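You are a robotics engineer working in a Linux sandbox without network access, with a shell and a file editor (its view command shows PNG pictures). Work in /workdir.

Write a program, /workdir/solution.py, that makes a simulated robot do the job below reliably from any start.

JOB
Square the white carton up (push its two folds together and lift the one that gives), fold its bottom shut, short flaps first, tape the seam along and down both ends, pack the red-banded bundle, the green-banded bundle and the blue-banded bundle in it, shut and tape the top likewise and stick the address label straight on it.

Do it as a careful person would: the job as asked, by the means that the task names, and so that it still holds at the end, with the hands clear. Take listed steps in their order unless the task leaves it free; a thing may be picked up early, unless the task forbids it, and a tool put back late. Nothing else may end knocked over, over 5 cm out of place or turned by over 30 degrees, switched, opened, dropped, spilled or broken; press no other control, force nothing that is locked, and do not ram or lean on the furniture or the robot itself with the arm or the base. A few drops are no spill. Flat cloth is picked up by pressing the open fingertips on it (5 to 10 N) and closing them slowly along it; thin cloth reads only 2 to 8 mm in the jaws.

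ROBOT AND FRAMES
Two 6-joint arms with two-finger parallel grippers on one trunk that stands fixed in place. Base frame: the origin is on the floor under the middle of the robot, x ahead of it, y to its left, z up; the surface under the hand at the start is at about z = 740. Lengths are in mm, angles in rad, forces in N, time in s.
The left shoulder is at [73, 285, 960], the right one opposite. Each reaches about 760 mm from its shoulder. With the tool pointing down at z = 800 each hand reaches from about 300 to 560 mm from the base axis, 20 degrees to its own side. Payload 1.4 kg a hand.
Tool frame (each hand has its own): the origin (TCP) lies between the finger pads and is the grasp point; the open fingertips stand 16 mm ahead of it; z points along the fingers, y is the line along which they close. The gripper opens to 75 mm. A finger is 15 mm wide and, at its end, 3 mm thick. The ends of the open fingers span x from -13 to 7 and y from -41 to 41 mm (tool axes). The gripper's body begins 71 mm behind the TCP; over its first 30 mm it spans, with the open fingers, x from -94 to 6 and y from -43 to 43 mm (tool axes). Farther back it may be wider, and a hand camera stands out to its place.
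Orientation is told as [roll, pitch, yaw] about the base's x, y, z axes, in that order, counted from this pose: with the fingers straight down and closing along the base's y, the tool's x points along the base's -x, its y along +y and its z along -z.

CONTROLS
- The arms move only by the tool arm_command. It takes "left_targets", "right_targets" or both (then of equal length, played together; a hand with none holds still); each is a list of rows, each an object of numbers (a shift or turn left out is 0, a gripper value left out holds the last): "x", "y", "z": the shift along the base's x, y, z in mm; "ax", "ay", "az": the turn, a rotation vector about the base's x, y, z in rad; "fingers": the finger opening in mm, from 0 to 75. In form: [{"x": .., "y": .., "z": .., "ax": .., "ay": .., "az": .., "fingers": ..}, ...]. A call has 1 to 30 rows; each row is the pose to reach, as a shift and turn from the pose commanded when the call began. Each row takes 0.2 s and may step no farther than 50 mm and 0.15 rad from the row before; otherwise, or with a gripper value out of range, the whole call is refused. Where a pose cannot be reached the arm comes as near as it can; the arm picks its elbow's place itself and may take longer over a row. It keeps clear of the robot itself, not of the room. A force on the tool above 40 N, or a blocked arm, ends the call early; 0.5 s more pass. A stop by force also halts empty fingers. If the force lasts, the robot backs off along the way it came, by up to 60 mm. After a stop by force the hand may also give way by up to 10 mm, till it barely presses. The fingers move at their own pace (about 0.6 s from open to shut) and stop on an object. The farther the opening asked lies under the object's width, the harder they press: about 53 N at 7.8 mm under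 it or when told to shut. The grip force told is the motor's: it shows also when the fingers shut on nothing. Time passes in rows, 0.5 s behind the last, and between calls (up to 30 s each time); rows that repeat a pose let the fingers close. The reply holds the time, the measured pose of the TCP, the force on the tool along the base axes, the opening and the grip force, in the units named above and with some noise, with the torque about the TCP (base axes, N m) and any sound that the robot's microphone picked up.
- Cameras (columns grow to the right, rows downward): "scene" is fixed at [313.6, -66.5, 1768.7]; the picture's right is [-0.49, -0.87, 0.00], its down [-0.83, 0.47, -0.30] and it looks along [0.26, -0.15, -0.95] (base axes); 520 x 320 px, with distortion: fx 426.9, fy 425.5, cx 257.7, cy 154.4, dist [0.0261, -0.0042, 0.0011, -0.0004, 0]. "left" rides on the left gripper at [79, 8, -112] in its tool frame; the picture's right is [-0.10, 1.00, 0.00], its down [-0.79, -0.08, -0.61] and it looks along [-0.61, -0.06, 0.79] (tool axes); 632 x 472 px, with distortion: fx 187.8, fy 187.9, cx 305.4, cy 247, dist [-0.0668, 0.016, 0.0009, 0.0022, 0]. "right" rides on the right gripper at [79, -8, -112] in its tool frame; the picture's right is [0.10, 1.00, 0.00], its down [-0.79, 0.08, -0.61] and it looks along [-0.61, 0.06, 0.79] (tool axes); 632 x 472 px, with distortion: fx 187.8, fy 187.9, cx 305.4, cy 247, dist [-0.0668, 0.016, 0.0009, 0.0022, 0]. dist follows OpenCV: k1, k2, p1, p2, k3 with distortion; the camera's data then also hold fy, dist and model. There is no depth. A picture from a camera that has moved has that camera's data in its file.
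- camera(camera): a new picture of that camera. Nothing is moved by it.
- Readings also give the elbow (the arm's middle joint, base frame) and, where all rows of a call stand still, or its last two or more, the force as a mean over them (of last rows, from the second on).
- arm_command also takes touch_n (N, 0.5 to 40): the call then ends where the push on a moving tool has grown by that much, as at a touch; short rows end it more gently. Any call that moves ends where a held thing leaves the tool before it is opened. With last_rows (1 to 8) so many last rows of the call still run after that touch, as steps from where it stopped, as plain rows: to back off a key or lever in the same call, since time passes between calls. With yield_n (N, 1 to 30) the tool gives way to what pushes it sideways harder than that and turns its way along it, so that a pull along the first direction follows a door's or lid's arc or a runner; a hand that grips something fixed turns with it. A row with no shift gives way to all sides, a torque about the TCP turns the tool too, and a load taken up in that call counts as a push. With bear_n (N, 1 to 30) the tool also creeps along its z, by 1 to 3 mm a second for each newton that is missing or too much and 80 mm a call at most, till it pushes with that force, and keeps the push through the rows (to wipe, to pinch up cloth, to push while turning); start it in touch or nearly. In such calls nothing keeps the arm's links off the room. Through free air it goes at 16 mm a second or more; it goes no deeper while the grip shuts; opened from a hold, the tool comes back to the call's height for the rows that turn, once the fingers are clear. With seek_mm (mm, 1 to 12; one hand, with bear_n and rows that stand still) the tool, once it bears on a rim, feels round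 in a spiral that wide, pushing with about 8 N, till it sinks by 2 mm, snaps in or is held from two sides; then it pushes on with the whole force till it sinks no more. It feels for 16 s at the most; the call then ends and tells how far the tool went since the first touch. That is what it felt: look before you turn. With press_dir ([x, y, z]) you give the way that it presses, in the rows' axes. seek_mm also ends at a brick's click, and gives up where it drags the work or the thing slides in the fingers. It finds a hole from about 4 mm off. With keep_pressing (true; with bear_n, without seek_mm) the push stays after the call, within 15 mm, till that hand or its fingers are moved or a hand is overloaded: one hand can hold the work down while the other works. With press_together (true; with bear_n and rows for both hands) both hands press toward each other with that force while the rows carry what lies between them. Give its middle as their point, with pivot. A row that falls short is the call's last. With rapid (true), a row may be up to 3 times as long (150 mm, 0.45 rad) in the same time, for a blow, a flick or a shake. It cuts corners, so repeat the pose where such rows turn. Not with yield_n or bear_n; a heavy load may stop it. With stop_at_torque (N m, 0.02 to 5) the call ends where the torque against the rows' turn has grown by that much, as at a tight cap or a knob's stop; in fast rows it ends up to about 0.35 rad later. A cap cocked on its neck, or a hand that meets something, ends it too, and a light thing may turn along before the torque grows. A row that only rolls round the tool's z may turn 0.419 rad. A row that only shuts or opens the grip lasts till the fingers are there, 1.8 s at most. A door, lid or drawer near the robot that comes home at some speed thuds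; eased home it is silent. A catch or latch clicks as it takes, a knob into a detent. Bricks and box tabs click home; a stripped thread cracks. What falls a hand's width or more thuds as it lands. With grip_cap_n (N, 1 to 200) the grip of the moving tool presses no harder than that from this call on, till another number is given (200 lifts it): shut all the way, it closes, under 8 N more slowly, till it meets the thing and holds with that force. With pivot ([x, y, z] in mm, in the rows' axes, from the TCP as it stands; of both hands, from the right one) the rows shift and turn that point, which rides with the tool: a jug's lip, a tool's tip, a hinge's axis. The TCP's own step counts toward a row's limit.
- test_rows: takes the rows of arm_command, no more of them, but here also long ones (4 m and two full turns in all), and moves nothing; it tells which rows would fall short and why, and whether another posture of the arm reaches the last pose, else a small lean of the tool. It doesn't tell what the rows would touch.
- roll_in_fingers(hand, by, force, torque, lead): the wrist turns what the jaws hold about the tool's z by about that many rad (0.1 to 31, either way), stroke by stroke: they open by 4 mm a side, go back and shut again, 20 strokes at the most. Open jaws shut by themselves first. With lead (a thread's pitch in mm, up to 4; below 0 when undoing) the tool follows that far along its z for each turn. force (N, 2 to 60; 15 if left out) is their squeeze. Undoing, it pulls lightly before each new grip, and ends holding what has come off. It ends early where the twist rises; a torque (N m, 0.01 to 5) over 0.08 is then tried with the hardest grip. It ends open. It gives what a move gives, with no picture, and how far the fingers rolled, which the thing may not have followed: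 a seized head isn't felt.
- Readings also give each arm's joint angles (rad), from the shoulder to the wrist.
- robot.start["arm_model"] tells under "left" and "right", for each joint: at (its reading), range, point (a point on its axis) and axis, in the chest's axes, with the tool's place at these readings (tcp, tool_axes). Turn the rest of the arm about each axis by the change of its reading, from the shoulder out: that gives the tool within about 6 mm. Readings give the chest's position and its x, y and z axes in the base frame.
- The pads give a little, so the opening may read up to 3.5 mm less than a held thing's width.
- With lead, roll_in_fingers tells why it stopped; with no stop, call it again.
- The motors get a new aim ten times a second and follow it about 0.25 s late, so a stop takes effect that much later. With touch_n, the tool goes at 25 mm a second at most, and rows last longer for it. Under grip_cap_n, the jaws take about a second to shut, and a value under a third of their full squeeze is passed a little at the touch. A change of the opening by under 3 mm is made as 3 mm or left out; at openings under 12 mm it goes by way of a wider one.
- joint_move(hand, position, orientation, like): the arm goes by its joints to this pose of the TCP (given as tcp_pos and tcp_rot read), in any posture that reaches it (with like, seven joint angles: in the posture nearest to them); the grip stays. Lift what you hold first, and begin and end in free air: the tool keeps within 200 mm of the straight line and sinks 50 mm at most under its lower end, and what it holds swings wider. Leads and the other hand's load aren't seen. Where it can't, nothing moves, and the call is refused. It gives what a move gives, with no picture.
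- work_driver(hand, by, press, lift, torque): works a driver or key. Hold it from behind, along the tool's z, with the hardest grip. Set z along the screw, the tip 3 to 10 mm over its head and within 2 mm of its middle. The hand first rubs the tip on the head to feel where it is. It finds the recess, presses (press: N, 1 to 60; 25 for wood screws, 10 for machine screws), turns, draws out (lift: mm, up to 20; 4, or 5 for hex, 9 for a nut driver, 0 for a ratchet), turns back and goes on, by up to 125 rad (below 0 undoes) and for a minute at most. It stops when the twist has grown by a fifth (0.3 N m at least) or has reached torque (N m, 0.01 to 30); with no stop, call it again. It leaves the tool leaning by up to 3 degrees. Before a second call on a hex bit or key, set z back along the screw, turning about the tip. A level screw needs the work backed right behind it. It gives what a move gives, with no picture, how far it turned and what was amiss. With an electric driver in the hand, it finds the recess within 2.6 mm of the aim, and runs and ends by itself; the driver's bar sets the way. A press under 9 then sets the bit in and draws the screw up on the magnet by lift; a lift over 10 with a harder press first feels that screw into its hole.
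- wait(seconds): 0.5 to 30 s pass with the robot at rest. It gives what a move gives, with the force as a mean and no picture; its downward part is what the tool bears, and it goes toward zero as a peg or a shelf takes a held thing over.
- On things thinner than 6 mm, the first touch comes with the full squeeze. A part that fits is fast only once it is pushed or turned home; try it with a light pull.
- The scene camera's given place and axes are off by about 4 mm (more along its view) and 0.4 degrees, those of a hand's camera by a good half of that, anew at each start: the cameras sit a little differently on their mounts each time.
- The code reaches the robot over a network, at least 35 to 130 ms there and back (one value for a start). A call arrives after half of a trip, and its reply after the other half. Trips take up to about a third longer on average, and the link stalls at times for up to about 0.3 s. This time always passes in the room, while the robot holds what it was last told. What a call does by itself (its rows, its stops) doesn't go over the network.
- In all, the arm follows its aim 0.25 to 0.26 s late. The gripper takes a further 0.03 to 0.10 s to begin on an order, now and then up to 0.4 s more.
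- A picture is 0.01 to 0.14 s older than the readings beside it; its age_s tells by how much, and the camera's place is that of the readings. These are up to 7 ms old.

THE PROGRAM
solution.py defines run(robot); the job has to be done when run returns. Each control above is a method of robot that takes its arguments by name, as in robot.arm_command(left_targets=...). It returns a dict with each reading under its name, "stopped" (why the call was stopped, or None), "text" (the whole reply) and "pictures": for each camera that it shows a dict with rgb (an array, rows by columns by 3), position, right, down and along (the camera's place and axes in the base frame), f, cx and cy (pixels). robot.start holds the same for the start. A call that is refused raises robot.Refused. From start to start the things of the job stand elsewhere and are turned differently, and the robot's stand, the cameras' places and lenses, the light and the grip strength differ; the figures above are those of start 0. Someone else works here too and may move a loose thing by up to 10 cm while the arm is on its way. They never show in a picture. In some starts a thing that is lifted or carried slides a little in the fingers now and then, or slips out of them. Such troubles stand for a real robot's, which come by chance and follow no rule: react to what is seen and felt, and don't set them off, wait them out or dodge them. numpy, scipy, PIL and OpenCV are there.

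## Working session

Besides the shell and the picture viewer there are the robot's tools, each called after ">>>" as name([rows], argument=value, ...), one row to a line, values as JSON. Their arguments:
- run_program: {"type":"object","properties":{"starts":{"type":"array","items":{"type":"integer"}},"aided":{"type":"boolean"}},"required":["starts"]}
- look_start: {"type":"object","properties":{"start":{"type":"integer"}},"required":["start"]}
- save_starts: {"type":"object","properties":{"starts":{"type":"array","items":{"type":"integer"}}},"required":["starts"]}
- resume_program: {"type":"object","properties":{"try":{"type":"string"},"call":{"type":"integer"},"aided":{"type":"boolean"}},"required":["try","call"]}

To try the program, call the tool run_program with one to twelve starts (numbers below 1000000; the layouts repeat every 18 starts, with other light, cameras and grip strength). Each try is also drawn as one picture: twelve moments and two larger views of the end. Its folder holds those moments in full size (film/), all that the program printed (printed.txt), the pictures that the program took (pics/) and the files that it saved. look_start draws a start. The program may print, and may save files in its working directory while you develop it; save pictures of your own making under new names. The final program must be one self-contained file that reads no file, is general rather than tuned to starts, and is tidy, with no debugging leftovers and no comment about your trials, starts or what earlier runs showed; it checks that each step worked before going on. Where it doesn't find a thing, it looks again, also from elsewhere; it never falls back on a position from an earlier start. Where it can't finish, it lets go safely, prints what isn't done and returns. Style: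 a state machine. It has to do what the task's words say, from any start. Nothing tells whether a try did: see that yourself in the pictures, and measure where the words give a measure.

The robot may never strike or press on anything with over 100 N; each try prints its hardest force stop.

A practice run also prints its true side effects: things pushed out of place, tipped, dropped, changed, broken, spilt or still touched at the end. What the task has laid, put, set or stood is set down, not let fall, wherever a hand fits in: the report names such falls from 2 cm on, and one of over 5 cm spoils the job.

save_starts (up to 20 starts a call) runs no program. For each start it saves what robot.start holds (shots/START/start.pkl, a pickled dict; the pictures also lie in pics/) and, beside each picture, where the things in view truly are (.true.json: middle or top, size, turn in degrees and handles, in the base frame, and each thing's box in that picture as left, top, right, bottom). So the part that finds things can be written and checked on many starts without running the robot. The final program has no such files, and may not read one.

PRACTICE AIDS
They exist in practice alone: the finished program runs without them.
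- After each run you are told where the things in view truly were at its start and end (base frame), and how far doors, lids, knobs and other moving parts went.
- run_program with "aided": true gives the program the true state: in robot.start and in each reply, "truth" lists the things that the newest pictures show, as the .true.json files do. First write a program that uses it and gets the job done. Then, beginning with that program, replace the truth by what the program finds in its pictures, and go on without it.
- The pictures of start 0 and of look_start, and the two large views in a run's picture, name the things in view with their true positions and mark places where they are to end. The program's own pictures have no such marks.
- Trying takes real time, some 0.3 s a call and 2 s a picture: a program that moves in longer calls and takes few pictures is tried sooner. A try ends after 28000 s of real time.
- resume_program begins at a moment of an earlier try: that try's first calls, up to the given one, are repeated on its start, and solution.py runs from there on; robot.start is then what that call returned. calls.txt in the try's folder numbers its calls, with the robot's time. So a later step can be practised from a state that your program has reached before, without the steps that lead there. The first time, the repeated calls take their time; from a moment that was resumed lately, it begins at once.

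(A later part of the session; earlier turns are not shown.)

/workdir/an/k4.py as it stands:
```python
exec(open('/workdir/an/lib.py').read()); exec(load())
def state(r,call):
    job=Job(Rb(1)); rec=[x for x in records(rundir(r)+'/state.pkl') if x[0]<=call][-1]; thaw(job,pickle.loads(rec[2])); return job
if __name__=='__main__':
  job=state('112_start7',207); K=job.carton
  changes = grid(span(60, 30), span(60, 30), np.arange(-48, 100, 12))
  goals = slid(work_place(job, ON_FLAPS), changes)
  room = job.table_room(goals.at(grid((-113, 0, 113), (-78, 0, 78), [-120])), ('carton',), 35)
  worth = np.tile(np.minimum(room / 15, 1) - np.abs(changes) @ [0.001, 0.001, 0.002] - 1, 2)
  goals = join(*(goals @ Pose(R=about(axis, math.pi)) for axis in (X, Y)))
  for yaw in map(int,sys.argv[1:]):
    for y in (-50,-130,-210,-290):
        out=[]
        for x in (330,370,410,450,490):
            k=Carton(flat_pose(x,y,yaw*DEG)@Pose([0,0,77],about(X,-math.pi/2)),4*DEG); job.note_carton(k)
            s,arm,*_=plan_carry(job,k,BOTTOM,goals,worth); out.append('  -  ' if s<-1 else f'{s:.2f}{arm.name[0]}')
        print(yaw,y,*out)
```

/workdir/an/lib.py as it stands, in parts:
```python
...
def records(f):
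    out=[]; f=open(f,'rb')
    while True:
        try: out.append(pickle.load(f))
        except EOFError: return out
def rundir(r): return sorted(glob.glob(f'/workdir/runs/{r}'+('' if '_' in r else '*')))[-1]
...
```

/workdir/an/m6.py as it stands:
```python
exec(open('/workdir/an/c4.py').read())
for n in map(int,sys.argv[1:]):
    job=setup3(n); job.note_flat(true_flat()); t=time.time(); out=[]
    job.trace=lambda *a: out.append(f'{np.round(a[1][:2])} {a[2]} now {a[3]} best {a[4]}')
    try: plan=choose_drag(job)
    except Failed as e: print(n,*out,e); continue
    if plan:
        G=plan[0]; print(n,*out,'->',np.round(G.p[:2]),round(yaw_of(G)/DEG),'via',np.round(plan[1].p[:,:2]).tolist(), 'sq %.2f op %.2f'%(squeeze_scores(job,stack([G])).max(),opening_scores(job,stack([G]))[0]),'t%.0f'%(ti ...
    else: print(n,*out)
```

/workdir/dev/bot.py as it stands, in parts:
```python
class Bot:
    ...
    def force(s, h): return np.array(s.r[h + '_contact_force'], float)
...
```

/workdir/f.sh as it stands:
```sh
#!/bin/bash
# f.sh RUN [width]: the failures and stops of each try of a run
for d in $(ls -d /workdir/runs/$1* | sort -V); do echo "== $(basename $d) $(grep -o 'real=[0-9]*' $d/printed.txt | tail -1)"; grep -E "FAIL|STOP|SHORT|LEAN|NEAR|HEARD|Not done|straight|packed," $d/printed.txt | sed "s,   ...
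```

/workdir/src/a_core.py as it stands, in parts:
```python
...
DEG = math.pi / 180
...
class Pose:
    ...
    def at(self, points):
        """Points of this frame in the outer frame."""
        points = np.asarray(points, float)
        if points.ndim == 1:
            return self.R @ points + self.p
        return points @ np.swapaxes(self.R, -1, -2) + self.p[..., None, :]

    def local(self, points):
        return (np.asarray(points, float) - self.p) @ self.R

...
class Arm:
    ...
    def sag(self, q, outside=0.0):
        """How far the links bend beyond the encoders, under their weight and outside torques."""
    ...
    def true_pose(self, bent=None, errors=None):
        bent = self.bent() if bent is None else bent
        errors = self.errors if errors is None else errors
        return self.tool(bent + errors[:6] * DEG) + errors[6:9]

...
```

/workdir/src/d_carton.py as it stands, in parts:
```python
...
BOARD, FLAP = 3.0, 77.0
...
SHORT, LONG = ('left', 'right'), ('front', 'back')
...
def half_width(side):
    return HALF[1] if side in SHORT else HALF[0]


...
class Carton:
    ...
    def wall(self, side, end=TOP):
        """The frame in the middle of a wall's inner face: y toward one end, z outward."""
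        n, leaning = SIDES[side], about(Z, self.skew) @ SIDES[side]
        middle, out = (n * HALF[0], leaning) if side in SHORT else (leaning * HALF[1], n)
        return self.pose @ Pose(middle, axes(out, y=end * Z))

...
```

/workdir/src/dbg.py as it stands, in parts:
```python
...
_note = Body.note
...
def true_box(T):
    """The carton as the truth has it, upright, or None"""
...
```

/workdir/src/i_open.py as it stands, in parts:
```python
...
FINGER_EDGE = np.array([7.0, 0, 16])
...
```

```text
truly, at the start (base frame, mm): red-banded bundle middle [593.0, 50.0, 757.0], turned -37.0 degrees; white carton inside top [280.0, -216.0, 818.0], turned -135.0 degrees; green-banded bundle middle [368.0, -28.0, 757.0], turned -131.0 degrees; blue-banded bundle middle [453.0, -84.0, 757.0], turned 21.0 degrees; address label middle [590.0, -110.0, 815.0], turned -135.0 degrees; white carton left wall middle [336.0, -223.0, 748.0], turned to 2.0 degrees (shut 90.0, open 0.0); white carton front bottom flap middle [248.0, -185.0, 742.0], turned to 0.0 degrees (shut 90.0, open 0.0); white carton left bottom flap middle [276.0, -163.0, 748.0], turned to 0.0 degrees (shut 90.0, open 0.0); white carton front top flap middle [374.0, -310.0, 742.0], turned to 0.0 degrees (shut 90.0, open 0.0); white carton left top flap middle [396.0, -283.0, 748.0], turned to 0.0 degrees (shut 90.0, open 0.0); white carton back wall middle [205.0, -354.0, 751.0], turned to 178.0 degrees (shut 90.0, open 0.0); white carton back bottom flap middle [142.0, -291.0, 751.0], turned to 0.0 degrees (shut 90.0, open 0.0); white carton back top flap middle [268.0, -416.0, 751.0], turned to 0.0 degrees (shut 90.0, open 0.0); carton leaflet middle [505.0, -547.0, 873.0], turned -135.0 degrees; label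 feeder middle [609.0, -128.0, 777.0], turned -135.0 degrees; red tape gun middle [30.0, -548.0, 769.0], turned -35.0 degrees
truly, at the end (base frame, mm): red-banded bundle middle [590.0, 47.0, 757.0], turned -41.0 degrees; white carton inside top [280.0, -216.0, 818.0], turned -135.0 degrees; green-banded bundle middle [118.0, -11.0, 873.0], turned 165.0 degrees; blue-banded bundle middle [118.0, -107.0, 873.0], turned -15.0 degrees; address label middle [590.0, -110.0, 815.0], turned -135.0 degrees; white carton back top flap middle [268.0, -416.0, 751.0], turned to 0.0 degrees (shut 90.0, open 0.0); carton leaflet middle [505.0, -547.0, 873.0], turned -135.0 degrees; white carton back wall middle [205.0, -354.0, 751.0], turned to 178.0 degrees (shut 90.0, open 0.0); white carton front top flap middle [374.0, -310.0, 742.0], turned to 0.0 degrees (shut 90.0, open 0.0); white carton left top flap middle [396.0, -283.0, 748.0], turned to 0.0 degrees (shut 90.0, open 0.0); white carton back bottom flap middle [142.0, -291.0, 751.0], turned to 0.0 degrees (shut 90.0, open 0.0); white carton left wall middle [336.0, -223.0, 748.0], turned to 2.0 degrees (shut 90.0, open 0.0)
truly, parts that move: white carton left wall turns from 90 (shut) to 0 (open) degrees: 2 at the start, 2 to 2 on the way, 2 at the end; white carton front bottom flap turns from 90 (shut) to 0 (open) degrees: 0 at the start, 0 to 0 on the way, 0 at the end; white carton left bottom flap turns from 90 (shut) to 0 (open) degrees: 0 at the start, 0 to 0 on the way, 0 at the end; white carton front top flap turns from 90 (shut) to 0 (open) degrees: 0 at the start, 0 to 0 on the way, 0 at the end; white carton left top flap turns from 90 (shut) to 0 (open) degrees: 0 at the start, 0 to 0 on the way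, 0 at the end; white carton back wall turns from 90 (shut) to 0 (open) degrees: 178 at the start, 178 to 178 on the way, 178 at the end; white carton back bottom flap turns from 90 (shut) to 0 (open) degrees: 0 at the start, 0 to 0 on the way, 0 at the end; white carton back top flap turns from 90 (shut) to 0 (open) degrees: 0 at the start, 0 to 0 on the way, 0 at the end

start 123: the program ran to its end; ended at 1527 s after 770 calls; force stops 0; side effects: order gun is still touched; picture: runs/114_start123/film.png
truly, at the start (base frame, mm): red-banded bundle middle [480.0, 35.0, 757.0], turned 9.0 degrees; white carton inside top [315.0, -251.0, 818.0], turned -135.0 degrees; green-banded bundle middle [403.0, -64.0, 757.0], turned -131.0 degrees; blue-banded bundle middle [527.0, -207.0, 757.0], turned 146.0 degrees; address label middle [626.0, -145.0, 815.0], turned -135.0 degrees; white carton back wall middle [240.0, -389.0, 751.0], turned to 178.0 degrees (shut 90.0, open 0.0); white carton back bottom flap middle [178.0, -326.0, 751.0], turned to 0.0 degrees (shut 90.0, open 0.0); white carton left wall middle [371.0, -258.0, 748.0], turned to 2.0 degrees (shut 90.0, open 0.0); white carton front bottom flap middle [284.0, -220.0, 742.0], turned to 0.0 degrees (shut 90.0, open 0.0); white carton left bottom flap middle [311.0, -198.0, 748.0], turned to 0.0 degrees (shut 90.0, open 0.0); white carton back top flap middle [303.0, -452.0, 751.0], turned to 0.0 degrees (shut 90.0, open 0.0); white carton front top flap middle [409.0, -346.0, 742.0], turned to 0.0 degrees (shut 90.0, open 0.0); white carton right bottom flap middle [156.0, -354.0, 744.0], turned to -0.0 degrees (shut 90.0, open 0.0); white carton left top flap middle [431.0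, -318.0, 748.0], turned to 0.0 degrees (shut 90.0, open 0.0); carton leaflet middle [540.0, -582.0, 873.0], turned -135.0 degrees; red tape gun middle [66.0, -583.0, 769.0], turned -35.0 degrees
truly, at the end (base frame, mm): white carton middle [397.0, -229.0, 792.0], turned 92.0 degrees; address label middle [626.0, -145.0, 815.0], turned -135.0 degrees; red tape gun middle [460.0, 13.0, 930.0], turned -87.0 degrees; white carton right wall middle [470.0, -115.0, 792.0], turned to 90.8 degrees (shut 90.0, open 0.0); white carton right top flap middle [470.0, -154.0, 839.0], turned to 89.7 degrees (shut 90.0, open 0.0); white carton right bottom flap middle [470.0, -154.0, 745.0], turned to 89.7 degrees (shut 90.0, open 0.0); white carton front top flap middle [435.0, -228.0, 843.0], turned to 89.9 degrees (shut 90.0, open 0.0); white carton back top flap middle [513.0, -227.0, 843.0], turned to 89.9 degrees (shut 90.0, open 0.0); white carton back wall middle [551.0, -226.0, 792.0], turned to 89.2 degrees (shut 90.0, open 0.0); label feeder middle [644.0, -163.0, 777.0], turned -135.0 degrees; white carton left top flap middle [477.0, -301.0, 839.0], turned to 89.7 degrees (shut 90.0, open 0.0)
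truly, parts that move: white carton back wall turns from 90 (shut) to 0 (open) degrees: 178 at the start, 45 to 178 on the way, 89.2 at the end; white carton back bottom flap turns from 90 (shut) to 0 (open) degrees: 0 at the start, -4.9 to 90.3 on the way, 90 at the end; white carton left wall turns from 90 (shut) to 0 (open) degrees: 2 at the start, 2 to 135 on the way, 90.8 at the end; white carton front bottom flap turns from 90 (shut) to 0 (open) degrees: 0 at the start, -1.5 to 90.3 on the way, 90 at the end; white carton left bottom flap turns from 90 (shut) to 0 (open) degrees: 0 at the start, -5.7 to 100.1 on the way, 89.7 at the end; white carton back top flap turns from 90 (shut) to 0 (open) degrees: 0 at the start, -6.2 to 90.3 on the way, 89.9 at the end; white carton front top flap turns from 90 (shut) to 0 (open) degrees: 0 at the start, -1 to 90.3 on the way, 89.9 at the end; white carton right bottom flap turns from 90 (shut) to 0 (open) degrees: -0 at the start, -0 to 104.2 on the way, 89.7 at the end

start 125: the program ran to its end; ended at 1169 s after 610 calls; force stops 0; side effects: bundle blue is still touched; picture: runs/114_start125/film.png
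truly, at the start (base frame, mm): red-banded bundle middle [671.0, -99.0, 757.0], turned 14.0 degrees; white carton inside top [348.0, -271.0, 818.0], turned -117.0 degrees; green-banded bundle middle [536.0, -51.0, 757.0], turned 14.0 degrees; blue-banded bundle middle [632.0, -246.0, 757.0], turned -13.0 degrees; address label middle [773.0, -175.0, 815.0], turned -120.0 degrees; white carton left bottom flap middle [329.0, -221.0, 748.0], turned to 0.0 degrees (shut 90.0, open 0.0); white carton front bottom flap middle [309.0, -251.0, 742.0], turned to 0.0 degrees (shut 90.0, open 0.0); white carton left wall middle [404.0, -260.0, 748.0], turned to 2.0 degrees (shut 90.0, open 0.0); white carton back bottom flap middle [240.0, -384.0, 751.0], turned to 0.0 degrees (shut 90.0, open 0.0); white carton back wall middle [319.0, -425.0, 751.0], turned to 178.0 degrees (shut 90.0, open 0.0); white carton left top flap middle [480.0, -299.0, 748.0], turned to 0.0 degrees (shut 90.0, open 0.0); white carton front top flap middle [467.0, -332.0, 742.0], turned to 0.0 degrees (shut 90.0, open 0.0); white carton back top flap middle [398.0, -466.0, 751.0], turned to 0.0 degrees (shut 90.0, open 0.0)
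truly, at the end (base frame, mm): white carton middle [423.0, -169.0, 793.0], turned 97.0 degrees; green-banded bundle middle [512.0, -220.0, 764.0], turned 96.0 degrees; blue-banded bundle middle [116.0, 96.0, 873.0], turned -14.0 degrees; address label middle [773.0, -175.0, 815.0], turned -120.0 degrees; white carton left top flap middle [515.0, -273.0, 878.0], turned to 0.0 degrees (shut 90.0, open 0.0); white carton front top flap middle [424.0, -169.0, 882.0], turned to 1.3 degrees (shut 90.0, open 0.0); red tape gun middle [234.0, -599.0, 769.0], turned -5.0 degrees; white carton right top flap middle [485.0, -52.0, 878.0], turned to -0.0 degrees (shut 90.0, open 0.0); white carton left wall middle [514.0, -274.0, 793.0], turned to 92.3 degrees (shut 90.0, open 0.0)
truly, parts that move: white carton left bottom flap turns from 90 (shut) to 0 (open) degrees: 0 at the start, -5.7 to 101.3 on the way, 89.7 at the end; white carton front bottom flap turns from 90 (shut) to 0 (open) degrees: 0 at the start, -1.4 to 90 on the way, 89.9 at the end; white carton left wall turns from 90 (shut) to 0 (open) degrees: 2 at the start, 2 to 135 on the way, 92.3 at the end; white carton back bottom flap turns from 90 (shut) to 0 (open) degrees: 0 at the start, -5 to 90.3 on the way, 89.8 at the end; white carton back wall turns from 90 (shut) to 0 (open) degrees: 178 at the start, 45 to 178 on the way, 87.7 at the end; white carton left top flap turns from 90 (shut) to 0 (open) degrees: 0 at the start, 0 to 0 on the way, 0 at the end; white carton front top flap turns from 90 (shut) to 0 (open) degrees: 0 at the start, -1 to 2.8 on the way, 1.3 at the end; white carton back top flap turns from 90 (shut) to 0 (open) degrees: 0 at the start, 0 to 6.8 on the way, 1.2 at the end
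```

```bash
cd /workdir; ./f.sh 114 135 9 | grep -v "^Not done"
```

```text
== 114_start7 real=903
LEAN 141 right up to 7 N forearm 
NEAR 141 right leaflet -3
NEAR 142 right leaflet -2
NEAR 143 right leaflet 1
NEAR 144 right leaflet 0
NEAR 145 right leaflet -2
NEAR 146 right leaflet -1
NEAR 147 right leaflet 0
HEARD 160 thud
== 114_start10 real=977
 79 no free way for the left arm @shelve:1662 < bring_on:1650 < <genexpr>:1650 < to_shelf:1611
NEAR 84 left wall -4
NEAR 85 left wall -6
NEAR 86 left wall -4
NEAR 87 left wall -3
NEAR 88 left wall -12
 131 no free way for the left arm @shelve:1662 < bring_on:1650 < <genexpr>:1650 < to_shelf:1611
NEAR 136 left wall -4
NEAR 138 left wall -5
== 114_start108 real=2409
STOP 90 stopped in row 6 (right hand): the held thing left the tool; the commanded pose is now the measured one
 92 something has slipped from the right hand @shelve:1662 < bring_on:1650 < <genexpr>:1650 < to_shelf:1611
NEAR 118 right wall -11
STOP 363 stopped in row 3 (right hand): the force on the tool passed its limit at 40 N (the readings are from after the stop); the comm
 365 a move was cut short: stopped in row 3 (right hand): the force on the tool passed its limit at 40 N (the readings are from after t
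HEARD 479 snap
 532 the red-banded bundle has slid in the fingers @pack:2654
LEAN 703 right up to 5 N forearm 
LEAN 704 right up to 5 N forearm 
== 114_start110 real=1726
 101 the blue-banded bundle is not where it was @shelve:1662 < bring_on:1650 < <genexpr>:1650 < to_shelf:1611
 106 the blue-banded bundle is not where it was @shelve:1662 < bring_on:1650 < <genexpr>:1650 < to_shelf:1611
STOP 362 stopped in row 2 (right hand): the force on the tool passed its limit at 40 N (the readings are from after the stop); the comm
 364 a move was cut short: stopped in row 2 (right hand): the force on the tool passed its limit at 40 N (the readings are from after t
STOP 452 stopped in row 3 (right hand): the force on the tool passed its limit at 40 N (the readings are from after the stop); the comm
 454 a move was cut short: stopped in row 3 (right hand): the force on the tool passed its limit at 40 N (the readings are from after t
STOP 542 stopped in row 8 (right hand): the arm was blocked; the commanded pose is now the measured one
STOP 546 stopped in row 7 (right hand): the arm was blocked; the commanded pose is now the measured one
STOP 553 stopped in row 1 (right hand): the arm was blocked; the commanded pose is now the measured one
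== 114_start112 real=727
 165 the carton has not stayed open @stand_up:1965
 178 the carton has not stayed open @stand_up:1965
 185 the carton has not stayed open @stand_up:1965
 196 the carton has not stayed open @stand_up:1965
== 114_start113 real=772
 171 the carton cannot be stood up @stand_up:1982
 191 the carton is not to be seen @stand_up:1963 < g:3134 < find_carton:1844
 202 the carton has not stayed open @stand_up:1965
 210 the carton has not stayed open @stand_up:1965
== 114_start116 real=804
== 114_start117 real=740
STOP 105 stopped in row 10 (left hand): the force on the tool passed its limit at 40 N (the readings are from after the stop); the comm
 107 a move was cut short: stopped in row 10 (left hand): the force on the tool passed its limit at 40 N (the readings are from after t
STOP 124 stopped in row 10 (left hand): the force on the tool passed its limit at 40 N (the readings are from after the stop); the comm
 126 a move was cut short: stopped in row 10 (left hand): the force on the tool passed its limit at 40 N (the readings are from after t
STOP 187 stopped in row 10 (left hand): the force on the tool passed its limit at 40 N (the readings are from after the stop); the comm
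 189 a move was cut short: stopped in row 10 (left hand): the force on the tool passed its limit at 40 N (the readings are from after t
STOP 207 stopped in row 10 (left hand): the force on the tool passed its limit at 40 N (the readings are from after the stop); the comm
 209 a move was cut short: stopped in row 10 (left hand): the force on the tool passed its limit at 40 N (the readings are from after t
STOP 279 stopped in row 9 (left hand): the force on the tool passed its limit at 40 N (the readings are from after the stop); the comma
== 114_start120 real=948
STOP 145 stopped in row 10 (left hand): the force on the tool passed its limit at 40 N (the readings are from after the stop); the comm
 147 a move was cut short: stopped in row 10 (left hand): the force on the tool passed its limit at 40 N (the readings are from after t
STOP 156 stopped in row 10 (left hand): the force on the tool passed its limit at 40 N (the readings are from after the stop); the comm
 158 a move was cut short: stopped in row 10 (left hand): the force on the tool passed its limit at 40 N (the readings are from after t
STOP 198 stopped in row 10 (left hand): the force on the tool passed its limit at 40 N (the readings are from after the stop); the comm
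 200 a move was cut short: stopped in row 10 (left hand): the force on the tool passed its limit at 40 N (the readings are from after t
STOP 239 stopped in row 10 (left hand): the force on the tool passed its limit at 40 N (the readings are from after the stop); the comm
 241 a move was cut short: stopped in row 10 (left hand): the force on the tool passed its limit at 40 N (the readings are from after t
STOP 320 stopped in row 10 (left hand): the force on the tool passed its limit at 40 N (the readings are from after the stop); the comm
== 114_start122 real=1031
== 114_start123 real=2166
NEAR 349 right wall 1
NEAR 350 right wall 0
HEARD 365 snap
 400 no free way for the left arm @line_up:1992 < rest:1244 < travel:651 < way:644
 446 the green-banded bundle does not go in @pack:2666
LEAN 597 right up to 5 N forearm 
LEAN 598 right up to 5 N forearm 
 658 the carton gives way under the gun @tape:2475 < roll:2452
HEARD 661 snap
== 114_start125 real=1762
HEARD 384 snap, rip
HEARD 393 snap
 491 the blue-banded bundle has slid in the fingers @pack:2654
SHORT 497 right row 4 (row 4: the arm would meet the robot's body; short by 5.0 mm and 0.0 rad)
SHORT 500 right row 4 (row 4: the arm would meet the robot's body; short by 5.0 mm and 0.0 rad)
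SHORT 502 right row 1 (row 1: the arm would meet the robot's body; short by 14.0 mm and 0.0 rad)
 534 the blue-banded bundle has slid in the fingers @pack:2654
 559 the blue-banded bundle has slid in the fingers @pack:2654
SHORT 565 right row 4 (row 4: the arm would meet the robot's body; short by 4.0 mm and 0.0 rad)
```

```bash
cd /workdir && for s in 112 113 7 123; do echo == $s; awk '/-> square_up/{f=1} /-> stand_up/{if(f)exit} f' runs/114_start$s/printed.txt | grep -vE "^   \[[0-9]+\] (0|3|6|12|18) |locate" | sed 's/ L-*0 R-*0 F-*0 B-*0//' | cut -c1-130; done
```

```text
== 112
[124] -> square_up t=0 real=463
   [139] 25 10 0 | [ 381. -256.  773.] yaw -108 [ 0. -1. -0.] th 23 | l0,1,-1 r1,3,-1
   [140] 35 6 0 | [ 382. -251.  783.] yaw -108 [ 0. -1. -0.] th 32 | l1,1,-1 r4,6,-2
   [141] 50 4 0 | [ 386. -239.  799.] yaw -107 [-0.   -1.    0.01] th 47 | l1,0,-1 r5,3,1
   [142] 70 4 0 | [ 394. -214.  815.] yaw -108 [-0.01 -1.    0.  ] th 71 | l1,0,-1 r-2,-3,-1
   [143] 90 3 2 | [ 402. -189.  820.] yaw -108 [-0.02 -1.    0.  ] th 92 | l1,0,-0 r-2,-3,-1
   [144] 95 1 5 | [ 404. -184.  820.] yaw -107 [-0.01 -1.   -0.  ] th 96 | l0,0,-0 r-0,-3,-1
   [147] 110 3 | [ 410. -162.  814.] yaw -108 [ 0. -1. -0.] th 110 | l-1,-2,0 r1,3,-2
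   [148] 125 2 | [433. -93. 813.] yaw -108 [-0. -1. -0.] th 67 | l-1,-2,0 r7,8,-1
   [149] 143 2 | [439. -72. 811.] yaw -108 [-0. -1.  0.] th 64 | l-1,-2,0 r7,8,-2
   [150] 143 2 | [439. -72. 811.] yaw -108 [-0. -1. -0.] th 63 | l-1,-2,0 r7,8,-2
   [151] 125 1 | [438. -78. 808.] yaw -108 [-0. -1.  0.] th 58 | l-1,-2,0 r3,9,-3
   [152] 108 1 | [435. -87. 801.] yaw -108 [-0. -1.  0.] th 50 | l-1,-2,-0 r2,7,-2
   [153] 97 0 | [435. -87. 801.] yaw -108 [-0. -1.  0.] th 50 | l-1,-2,-0 r0,1,-1
== 113
[130] -> square_up t=0 real=445
   [147] 25 10 0 | [ 328. -126.  772.] yaw -87 [ 0. -1. -0.] th 22 | l-2,2,-1 r2,7,-1
   [148] 35 6 0 | [ 327. -121.  782.] yaw -87 [-0. -1. -0.] th 31 | l-2,3,-0 r4,8,-1
   [149] 50 4 0 | [ 326. -109.  798.] yaw -87 [-0. -1. -0.] th 47 | l-2,2,0 r5,5,1
   [150] 70 4 0 | [325. -84. 814.] yaw -87 [-0.01 -1.   -0.  ] th 70 | l-2,2,-0 r1,-1,1
   [151] 90 3 2 | [323. -56. 820.] yaw -87 [-0.01 -1.   -0.  ] th 92 | l-2,2,-0 r-2,-2,2
   [152] 95 1 5 | [323. -50. 820.] yaw -87 [-0.01 -1.   -0.  ] th 96 | l-3,2,1 r1,-2,1
   [155] 110 3 | [321. -16. 818.] yaw -87 [ 0. -1.  0.] th 100 | l2,1,-1 r2,4,-0
   [156] 125 2 | [318.  44. 813.] yaw -88 [-0. -1.  0.] th 68 | l2,1,-1 r7,8,-1
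   [157] 143 2 | [314.  69. 810.] yaw -88 [ 0.01 -1.    0.01] th 61 | l2,1,-1 r6,8,-0
   [158] 143 2 | [314.  69. 810.] yaw -88 [ 0.01 -1.    0.01] th 61 | l2,1,-1 r6,8,-0
   [159] 125 1 | [315.  64. 807.] yaw -88 [ 0. -1.  0.] th 57 | l2,1,-1 r4,8,0
   [160] 108 1 | [316.  56. 800.] yaw -87 [-0. -1.  0.] th 49 | l2,1,-1 r3,6,0
   [161] 97 0 | [316.  56. 800.] yaw -88 [-0. -1.  0.] th 49 | l2,1,-1 r-0,3,1
== 7
[133] -> square_up t=0 real=471
LEAN 141 right  up to 7 N forearm 
NEAR 141 right leaflet -3
NEAR 142 right leaflet -2
NEAR 143 right leaflet 1
NEAR 144 right leaflet 0
NEAR 145 right leaflet -2
NEAR 146 right leaflet -1
NEAR 147 right leaflet 0
   [150] 25 10 0 | [ 406. -112.  774.] yaw -89 [-0. -1.  0.] th 24 | l2,1,1 r2,1,1
   [151] 35 6 0 | [ 407. -104.  784.] yaw -89 [ 0. -1.  0.] th 32 | l0,5,0 r2,5,-0
   [152] 50 4 0 | [407. -90. 798.] yaw -89 [ 0. -1.  0.] th 46 | l-0,7,-0 r2,5,1
   [153] 70 4 0 | [406. -65. 813.] yaw -89 [-0. -1.  0.] th 68 | l0,9,0 r0,0,1
   [154] 90 3 2 | [405. -37. 819.] yaw -89 [-0. -1.  0.] th 90 | l1,10,0 r-3,-3,1
   [155] 95 1 5 | [405. -32. 818.] yaw -89 [ 0. -1. -0.] th 94 | l-1,12,1 r-0,-4,1
   [158] 110 3 | [405. -12. 815.] yaw -89 [-0. -1.  0.] th 109 | l0,2,-1 r1,-4,1
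   [159] 125 2 | [345. 130. 724.] yaw -100 [ 0.59 -0.61  0.53] th 53 | l-1,1,-2 r-0,8,-8
HEARD 160 thud
   [160] 143 2 | no box | l-1,-0,-2 r-2,-7,-11
   [161] 143 2 | no box | l-1,-0,-2 r-2,-7,-10
   [162] 125 1 | no box | l-1,-0,-2 r-3,-4,-11
   [163] 108 1 | no box | l-1,-0,-2 r-2,-2,-11
   [164] 97 0 | no box | l-1,-0,-2 r1,-0,-6
== 123
[122] -> square_up t=0 real=416
   [139] 25 10 0 | [ 359. -267.  774.] yaw -106 [-0.   -1.    0.01] th 24 | l-0,0,0 r1,2,-2
   [140] 35 6 0 | [ 360. -261.  784.] yaw -106 [-0.   -1.    0.01] th 33 | l-0,-0,-1 r3,4,-3
   [141] 50 4 0 | [ 364. -249.  800.] yaw -106 [-0.   -1.    0.01] th 48 | l-0,1,-1 r3,1,-2
   [142] 70 4 0 | [ 372. -224.  815.] yaw -106 [-0.01 -1.    0.  ] th 72 | l-1,1,-1 r-3,-3,-3
   [143] 90 3 2 | [ 379. -199.  820.] yaw -106 [-0.01 -1.    0.  ] th 92 | l-1,1,-2 r-4,-3,-2
   [144] 95 1 5 | [ 380. -194.  819.] yaw -106 [-0.02 -1.    0.  ] th 96 | l-1,1,-1 r-1,-2,-2
   [147] 110 3 | [ 386. -174.  813.] yaw -106 [-0. -1. -0.] th 112 | l0,1,0 r-2,-2,-3
   [148] 125 2 | [ 391. -158.  804.] yaw -106 [ 0. -1.  0.] th 126 | l0,1,0 r0,-1,-3
   [149] 143 2 | [ 405. -129.  797.] yaw -107 [ 0. -1.  0.] th 135 | l0,1,0 r-3,-16,3
   [150] 143 2 | [ 405. -129.  797.] yaw -107 [ 0. -1.  0.] th 135 | l0,1,0 r-3,-16,3
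   [151] 125 1 | [ 401. -140.  809.] yaw -107 [-0. -1.  0.] th 119 | l0,1,0 r-2,1,-3
   [152] 108 1 | [ 394. -163.  817.] yaw -107 [ 0. -1.  0.] th 100 | l0,1,0 r-0,3,-1
   [153] 97 0 | [ 390. -177.  819.] yaw -107 [-0. -1. -0.] th 88 | l0,1,0 r-0,-2,-1
```

```bash
cd /workdir && awk '/for stage in \(\(25, 10, 0\)/{f=1} /return stand_up/{if(f)exit} f' runs/112_start1/solution.py; for s in 112_start7 112_start13 112_start16 112_start1 114_start108 114_start110 114_start125; do echo == $s; awk '/-> square_up/{f=1} /-> stand_up/{if(f)exit} f' runs/$s/printed.txt | grep -E "\] (95|110|125|143) " | sed 's/ L-*0 R-*0 F-*0 B-*0//' | cut -c1-130 | head -4; done
```

```text
    for stage in ((25, 10, 0), (35, 6, 0), (50, 4, 0), (70, 4, 0), (90, 3, 2), (95, 1, 5)):
        job.follow(lifting(*stage), 40)
        job.trace(*stage)
    job.move(left, left.true_pose() + -35 * along + 25 * Z)
    job.shift(left, -70 * along + 60 * Z)
    for angle, down in ((110, 3), (125, 2), (143, 2), (143, 2), (125, 1), (108, 1), (97, 0)):
        job.follow({right: lifting(angle, 0, down)[right]}, 50)
        job.trace(angle, down)
    job.shift(right, 35 * Z + 20 * along, speed=50)
    del job.things['carton']
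    job.note_carton(Carton(flat @ Pose([-66, 0, 77], about(X, -math.pi / 2)), 5 * DEG))
== 112_start7
   [196] 95 1 5 | [370. -64. 818.] yaw -95 [ 0. -1. -0.] th 94 | l-2,12,-4 r-0,-3,-1
   [199] 110 3 | [372. -45. 815.] yaw -95 [ 0. -1.  0.] th 109 | l1,4,-1 r0,-5,-0
   [200] 125 2 | [373. -26. 805.] yaw -95 [ 0. -1.  0.] th 125 | l1,4,-1 r3,1,-0
   [201] 143 2 | [379.   1. 797.] yaw -95 [ 0. -1.  0.] th 135 | l-5,4,1 r1,-13,3
== 112_start13
   [142] 95 1 5 | [ 344. -151.  819.] yaw -104 [-0.01 -1.   -0.  ] th 98 | l-0,-0,-2 r-3,-3,1
   [145] 110 3 | [ 349. -133.  814.] yaw -104 [-0. -1.  0.] th 112 | l3,7,-3 r-2,-3,1
   [146] 125 2 | [ 353. -116.  804.] yaw -104 [ 0. -1.  0.] th 127 | l3,7,-3 r-0,-2,1
   [147] 143 2 | [361. -95. 796.] yaw -104 [ 0. -1.  0.] th 135 | l-4,13,-2 r5,-18,5
== 112_start16
   [141] 95 1 5 | [ 339. -155.  820.] yaw -98 [-0.01 -1.   -0.  ] th 97 | l0,-1,1 r-1,-3,-1
   [144] 110 3 | [ 341. -136.  814.] yaw -98 [-0. -1.  0.] th 112 | l4,6,-1 r-2,-2,-0
   [145] 125 2 | [ 344. -119.  804.] yaw -98 [ 0. -1. -0.] th 126 | l4,6,-1 r0,-2,-0
   [146] 143 2 | [351. -95. 797.] yaw -99 [ 0. -1.  0.] th 135 | l-5,9,3 r3,-16,3
== 112_start1
   [150] 95 1 5 | [ 444. -112.  819.] yaw -92 [-0.01 -1.   -0.  ] th 96 | l-0,1,-0 r-0,-3,-0
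   [153] 110 3 | [445. -92. 814.] yaw -92 [-0. -1.  0.] th 112 | l0,6,-3 r-2,-2,0
   [154] 125 2 | [446. -76. 805.] yaw -92 [ 0. -1.  0.] th 125 | l-0,6,-3 r1,-3,-1
   [155] 143 2 | [451. -53. 797.] yaw -93 [ 0. -1.  0.] th 135 | l-1,6,-2 r6,-16,3
== 114_start108
   [165] 95 1 5 | [ 444. -205.  820.] yaw -111 [-0.01 -1.   -0.  ] th 95 | l-1,1,-2 r-0,-0,-0
   [168] 110 3 | [ 451. -187.  814.] yaw -111 [ 0. -1.  0.] th 110 | l1,-0,0 r0,-2,-1
   [169] 125 2 | [ 457. -170.  805.] yaw -111 [ 0. -1.  0.] th 125 | l1,-0,0 r-0,-2,-1
   [170] 143 2 | [ 470. -146.  796.] yaw -111 [ 0. -1.  0.] th 135 | l1,-0,0 r0,-15,3
== 114_start110
   [164] 95 1 5 | [ 423. -154.  820.] yaw -102 [-0.01 -1.    0.  ] th 95 | l-0,1,-0 r0,-3,0
   [167] 110 3 | [ 427. -134.  814.] yaw -102 [ 0. -1.  0.] th 110 | l1,0,1 r-0,-3,-0
   [168] 125 2 | [ 431. -116.  804.] yaw -102 [ 0. -1.  0.] th 126 | l1,0,1 r0,-1,0
   [169] 143 2 | [441. -89. 797.] yaw -102 [ 0. -1.  0.] th 135 | l1,0,1 r-1,-14,2
== 114_start125
   [138] 95 1 5 | [ 426. -195.  820.] yaw -102 [-0.02 -1.   -0.  ] th 96 | l0,-1,-1 r-2,-2,0
   [141] 110 3 | [ 430. -176.  813.] yaw -102 [-0. -1.  0.] th 111 | l1,1,2 r-3,-2,1
   [142] 125 2 | [ 434. -158.  804.] yaw -102 [ 0. -1.  0.] th 126 | l1,1,2 r-1,-1,-0
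   [143] 143 2 | [ 446. -130.  796.] yaw -102 [ 0. -1. -0.] th 135 | l1,1,2 r-2,-15,4
```

```bash
cd /workdir && cat > an/m17.py <<'E'
__name__='x'; exec(open('/workdir/an/k4.py').read())
for r,c0 in (('114_start112',139),('114_start113',147),('114_start7',150),('114_start123',139),('114_start125',133),('114_start110',159)):
    L=records(rundir(r)+'/log.pkl'); job=state(r,c0); flat=job.flat; print(r)
    for k in range(c0): _note(job,L[k])
    for k in range(c0,c0+11):
        _note(job,L[k]); T={t['name']:t for t in L[k].get('truth') or []}; K=true_box(T)
        if K is None: continue
        a=job.right; P=a.true_pose(a.q+a.sag(a.q)); e=P.at(FINGER_EDGE)
        pts=[K.wall(s).at([x*half_width(s),0,BOARD]) for s in SHORT for x in (-1,1)]
        loc=np.array([flat.local(p) for p in pts]); top=loc[np.argsort(-loc[:,2])[:2]]; cor=top[top[:,0].argmax()]; foot=loc[np.argsort(loc[:,2])[:2]]
        d=flat.local(e)-cor
        print(f"  {k} th{90-K.skew/DEG:.0f} edge-corner {d[0]:.0f},{d[2]:.0f} foot {foot[:,0].min():.0f} F {np.round(-a.force@flat.R)[[0,2]]}",end=';' if (k-c0)%2==0 else '\n')
    print()
E
python3 an/m17.py
```

```text
114_start112
  139 th23 edge-corner -4,2 foot -181 F [-9. -1.];  140 th32 edge-corner -4,2 foot -182 F [-8.  0.]
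  141 th47 edge-corner -5,2 foot -182 F [-4. -0.];  142 th71 edge-corner -5,1 foot -182 F [-4. -2.]
  143 th92 edge-corner -4,0 foot -183 F [-3. -3.];  144 th96 edge-corner -2,-1 foot -183 F [-2. -7.]
  145 th95 edge-corner -2,-1 foot -183 F [-0. -6.];  146 th95 edge-corner -2,-1 foot -183 F [-1. -7.]
  147 th110 edge-corner 2,-7 foot -186 F [-0. -0.];  148 th67 edge-corner -10,-24 foot -314 F [-1. -1.]
  149 th64 edge-corner -26,-53 foot -340 F [-1. -2.];
114_start113
  147 th22 edge-corner -2,2 foot -187 F [-9.  1.];  148 th31 edge-corner -2,2 foot -188 F [-7. -0.]
  149 th47 edge-corner -2,1 foot -188 F [-7. -0.];  150 th70 edge-corner -2,1 foot -189 F [-5. -2.]
  151 th92 edge-corner 1,-1 foot -189 F [-2. -5.];  152 th96 edge-corner 2,-2 foot -189 F [-2. -8.]
  153 th96 edge-corner 2,-2 foot -189 F [-2. -7.];  154 th96 edge-corner 2,-2 foot -189 F [-2. -8.]
  155 th100 edge-corner 5,-14 foot -217 F [-0. -1.];  156 th68 edge-corner -7,-25 foot -319 F [ 0. -0.]
  157 th61 edge-corner -24,-51 foot -351 F [-1. -1.];
114_start7
  150 th24 edge-corner -10,4 foot -179 F [-12.  -2.];  151 th32 edge-corner -9,3 foot -183 F [-7. -0.]
  152 th46 edge-corner -9,2 foot -185 F [-4. -0.];  153 th68 edge-corner -9,1 foot -187 F [-4. -3.]
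  154 th90 edge-corner -8,1 foot -187 F [-2. -4.];  155 th94 edge-corner -6,-0 foot -187 F [-2. -7.]
  156 th94 edge-corner -6,-0 foot -187 F [-1. -6.];  157 th94 edge-corner -6,-0 foot -187 F [-1. -7.]
  158 th109 edge-corner -5,-0 foot -187 F [-0. -4.];  159 th53 edge-corner 107,3 foot -334 F [ 0. -1.]

114_start123
  139 th24 edge-corner -2,3 foot -187 F [-12.  -2.];  140 th33 edge-corner -3,3 foot -187 F [-8. -0.]
  141 th48 edge-corner -3,2 foot -188 F [-6. -0.];  142 th72 edge-corner -3,2 foot -188 F [-4. -2.]
  143 th92 edge-corner -1,1 foot -188 F [-2. -4.];  144 th96 edge-corner -1,-0 foot -188 F [-1. -7.]
  145 th96 edge-corner -0,-0 foot -189 F [-1. -6.];  146 th96 edge-corner -0,-0 foot -189 F [-2. -7.]
  147 th112 edge-corner 1,-0 foot -188 F [-1. -2.];  148 th126 edge-corner 2,-1 foot -188 F [-1. -2.]
  149 th135 edge-corner 6,-5 foot -211 F [-2. -7.];
114_start125
  133 th22 edge-corner -5,5 foot -183 F [-11.  -0.];  134 th31 edge-corner -4,4 foot -184 F [-10.   0.]
  135 th46 edge-corner -5,3 foot -184 F [-8. -2.];  136 th71 edge-corner -4,2 foot -184 F [-5. -4.]
  137 th92 edge-corner -3,1 foot -185 F [-2. -5.];  138 th96 edge-corner -2,1 foot -185 F [-2. -7.]
  139 th96 edge-corner -2,1 foot -185 F [-1. -8.];  140 th96 edge-corner -2,1 foot -185 F [-1. -8.]
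  141 th111 edge-corner -2,1 foot -185 F [-1. -4.];  142 th126 edge-corner 1,0 foot -185 F [ 1. -1.]
  143 th135 edge-corner 5,-5 foot -206 F [-4. -9.];
114_start110
  159 th23 edge-corner -0,4 foot -193 F [-11.  -2.];  160 th33 edge-corner -0,4 foot -194 F [-7. -1.]
  161 th48 edge-corner -0,4 foot -194 F [-5. -2.];  162 th70 edge-corner -1,2 foot -194 F [-4. -2.]
  163 th90 edge-corner 0,1 foot -195 F [-2. -4.];  164 th95 edge-corner 2,-0 foot -195 F [-2. -4.]
  165 th94 edge-corner 2,-0 foot -195 F [-2. -6.];  166 th94 edge-corner 2,-1 foot -195 F [-2. -7.]
  167 th110 edge-corner 3,-1 foot -194 F [-1. -4.];  168 th126 edge-corner 5,-0 foot -194 F [ 1. -2.]
  169 th135 edge-corner 9,-7 foot -214 F [-3. -7.];
```

```bash
cd /workdir && for s in 7 113 112 110 108 123 125; do echo $s $(grep -E "\] flat " runs/114_start$s/printed.txt | sed 's/ |.*//; s/.*flat//; s/ 740\.//' | tr '\n' ';'); done; python3 an/m6.py 7; for s in 116 122 10; do echo == $s; grep -vE "^   locate" runs/114_start$s/printed.txt | sed 's/| \[.*th -*[0-9]* L.* |/|/' | cut -c1-120 | sed -n 2,14p; done
```

```text
7 [ 362.6 -181.15 ] -138 -13.32 -0.0; [ 393.35 -111.23 ] -98 -0.89 -0.0; [ 401.71 -102.73 ] -89 -0.1 -0.0; [ 406.32 -111.03 ] -88 0.11 -0.0;
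113 [ 290.93 -131.61 ] -145 -7.13 0.04; [ 322.83 -137.7 ] -96 -0.95 0.04; [ 333.77 -132.8 ] -87 0.2 0.04;
112 [ 333.89 -415.73 ] -137 -27.83 0.79; [ 365.58 -277.78 ] -120 -0.85 0.79; [ 382.02 -257.21 ] -108 0.9 0.79;
110 [ 295.87 -344.19 ] -160 -44.9 0.88; [ 359.86 -238. ] -134 -12.39 0.88; [ 382.61 -230.08 ] -109 0.22 0.88; [ 390.51 -236.35 ] -102 1.0 0.88;
108 [ 398.88 -358.47 ] -174 -85.06 0.81; [ 407.62 -284.8 ] -114 -2.04 0.81; [ 407.47 -275.4 ] -110 0.7 0.81;
123 [ 279.87 -335.53 ] -135 -8.73 0.71; [ 343.84 -269.55 ] -106 0.82 0.71;
125 [ 352.48 -359.01 ] -118 -6.15 0.65; [ 409.44 -272.28 ] -102 0.8 0.65;
7 [ 363. -184.] -138 now -12.93 best 0.77 -> [ 410. -172.] -92 via [[363.0, -184.0], [386.0, -113.0], [410.0, -172.0]] sq 1.00 op 1.00 t6
== 116
[69] -> shelve t=0 real=271
   [75] at the bundle | l1,-2,3 r-0,2,-1
[84] -> shelve t=0 real=314
   [89] at the bundle | l1,1,0 r-1,-3,1
[98] -> shelve t=0 real=344
   [103] at the bundle | l1,1,0 r-0,-2,1
[111] -> shelve t=0 real=377
   [116] at the bundle | l1,1,0 r2,1,-1
[123] -> shelve t=0 real=394
   [128] at the bundle | l0,1,-0 r0,-1,-0
[136] -> shelve t=0 real=415
   [141] at the bundle | l0,0,-0 r1,1,0
[148] -> shelve t=0 real=434
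== 122
[69] -> shelve t=0 real=275
   [74] at the bundle | l-1,-3,1 r0,0,-0
[83] -> shelve t=0 real=314
   [90] at the bundle | l1,-1,-0 r0,-0,-0
[99] -> shelve t=0 real=342
[109] -> shelve t=0 real=373
[120] -> shelve t=0 real=406
[130] -> shelve t=0 real=434
[141] -> shelve t=0 real=465
[152] -> shelve t=0 real=501
[163] -> shelve t=0 real=533
[173] -> shelve t=0 real=565
[183] -> shelve t=0 real=602
== 10
[68] -> shelve t=0 real=275
   [75] at the bundle | l-0,-2,-1 r-0,2,-1
  FAIL 79 Failed no free way for the left arm at: shelve:1662 < bring_on:1650 < <genexpr>:1650 < to_shelf:1611
shelve: no free way for the left arm
NEAR 84 left wall -4
NEAR 85 left wall -6
NEAR 86 left wall -4
NEAR 87 left wall -3
NEAR 88 left wall -12
[91] -> shelve t=185 real=336
   [95] at the bundle | l1,1,1 r-2,-3,-1
[104] -> shelve t=0 real=364
   [111] at the bundle | l1,1,1 r-1,1,-3
```

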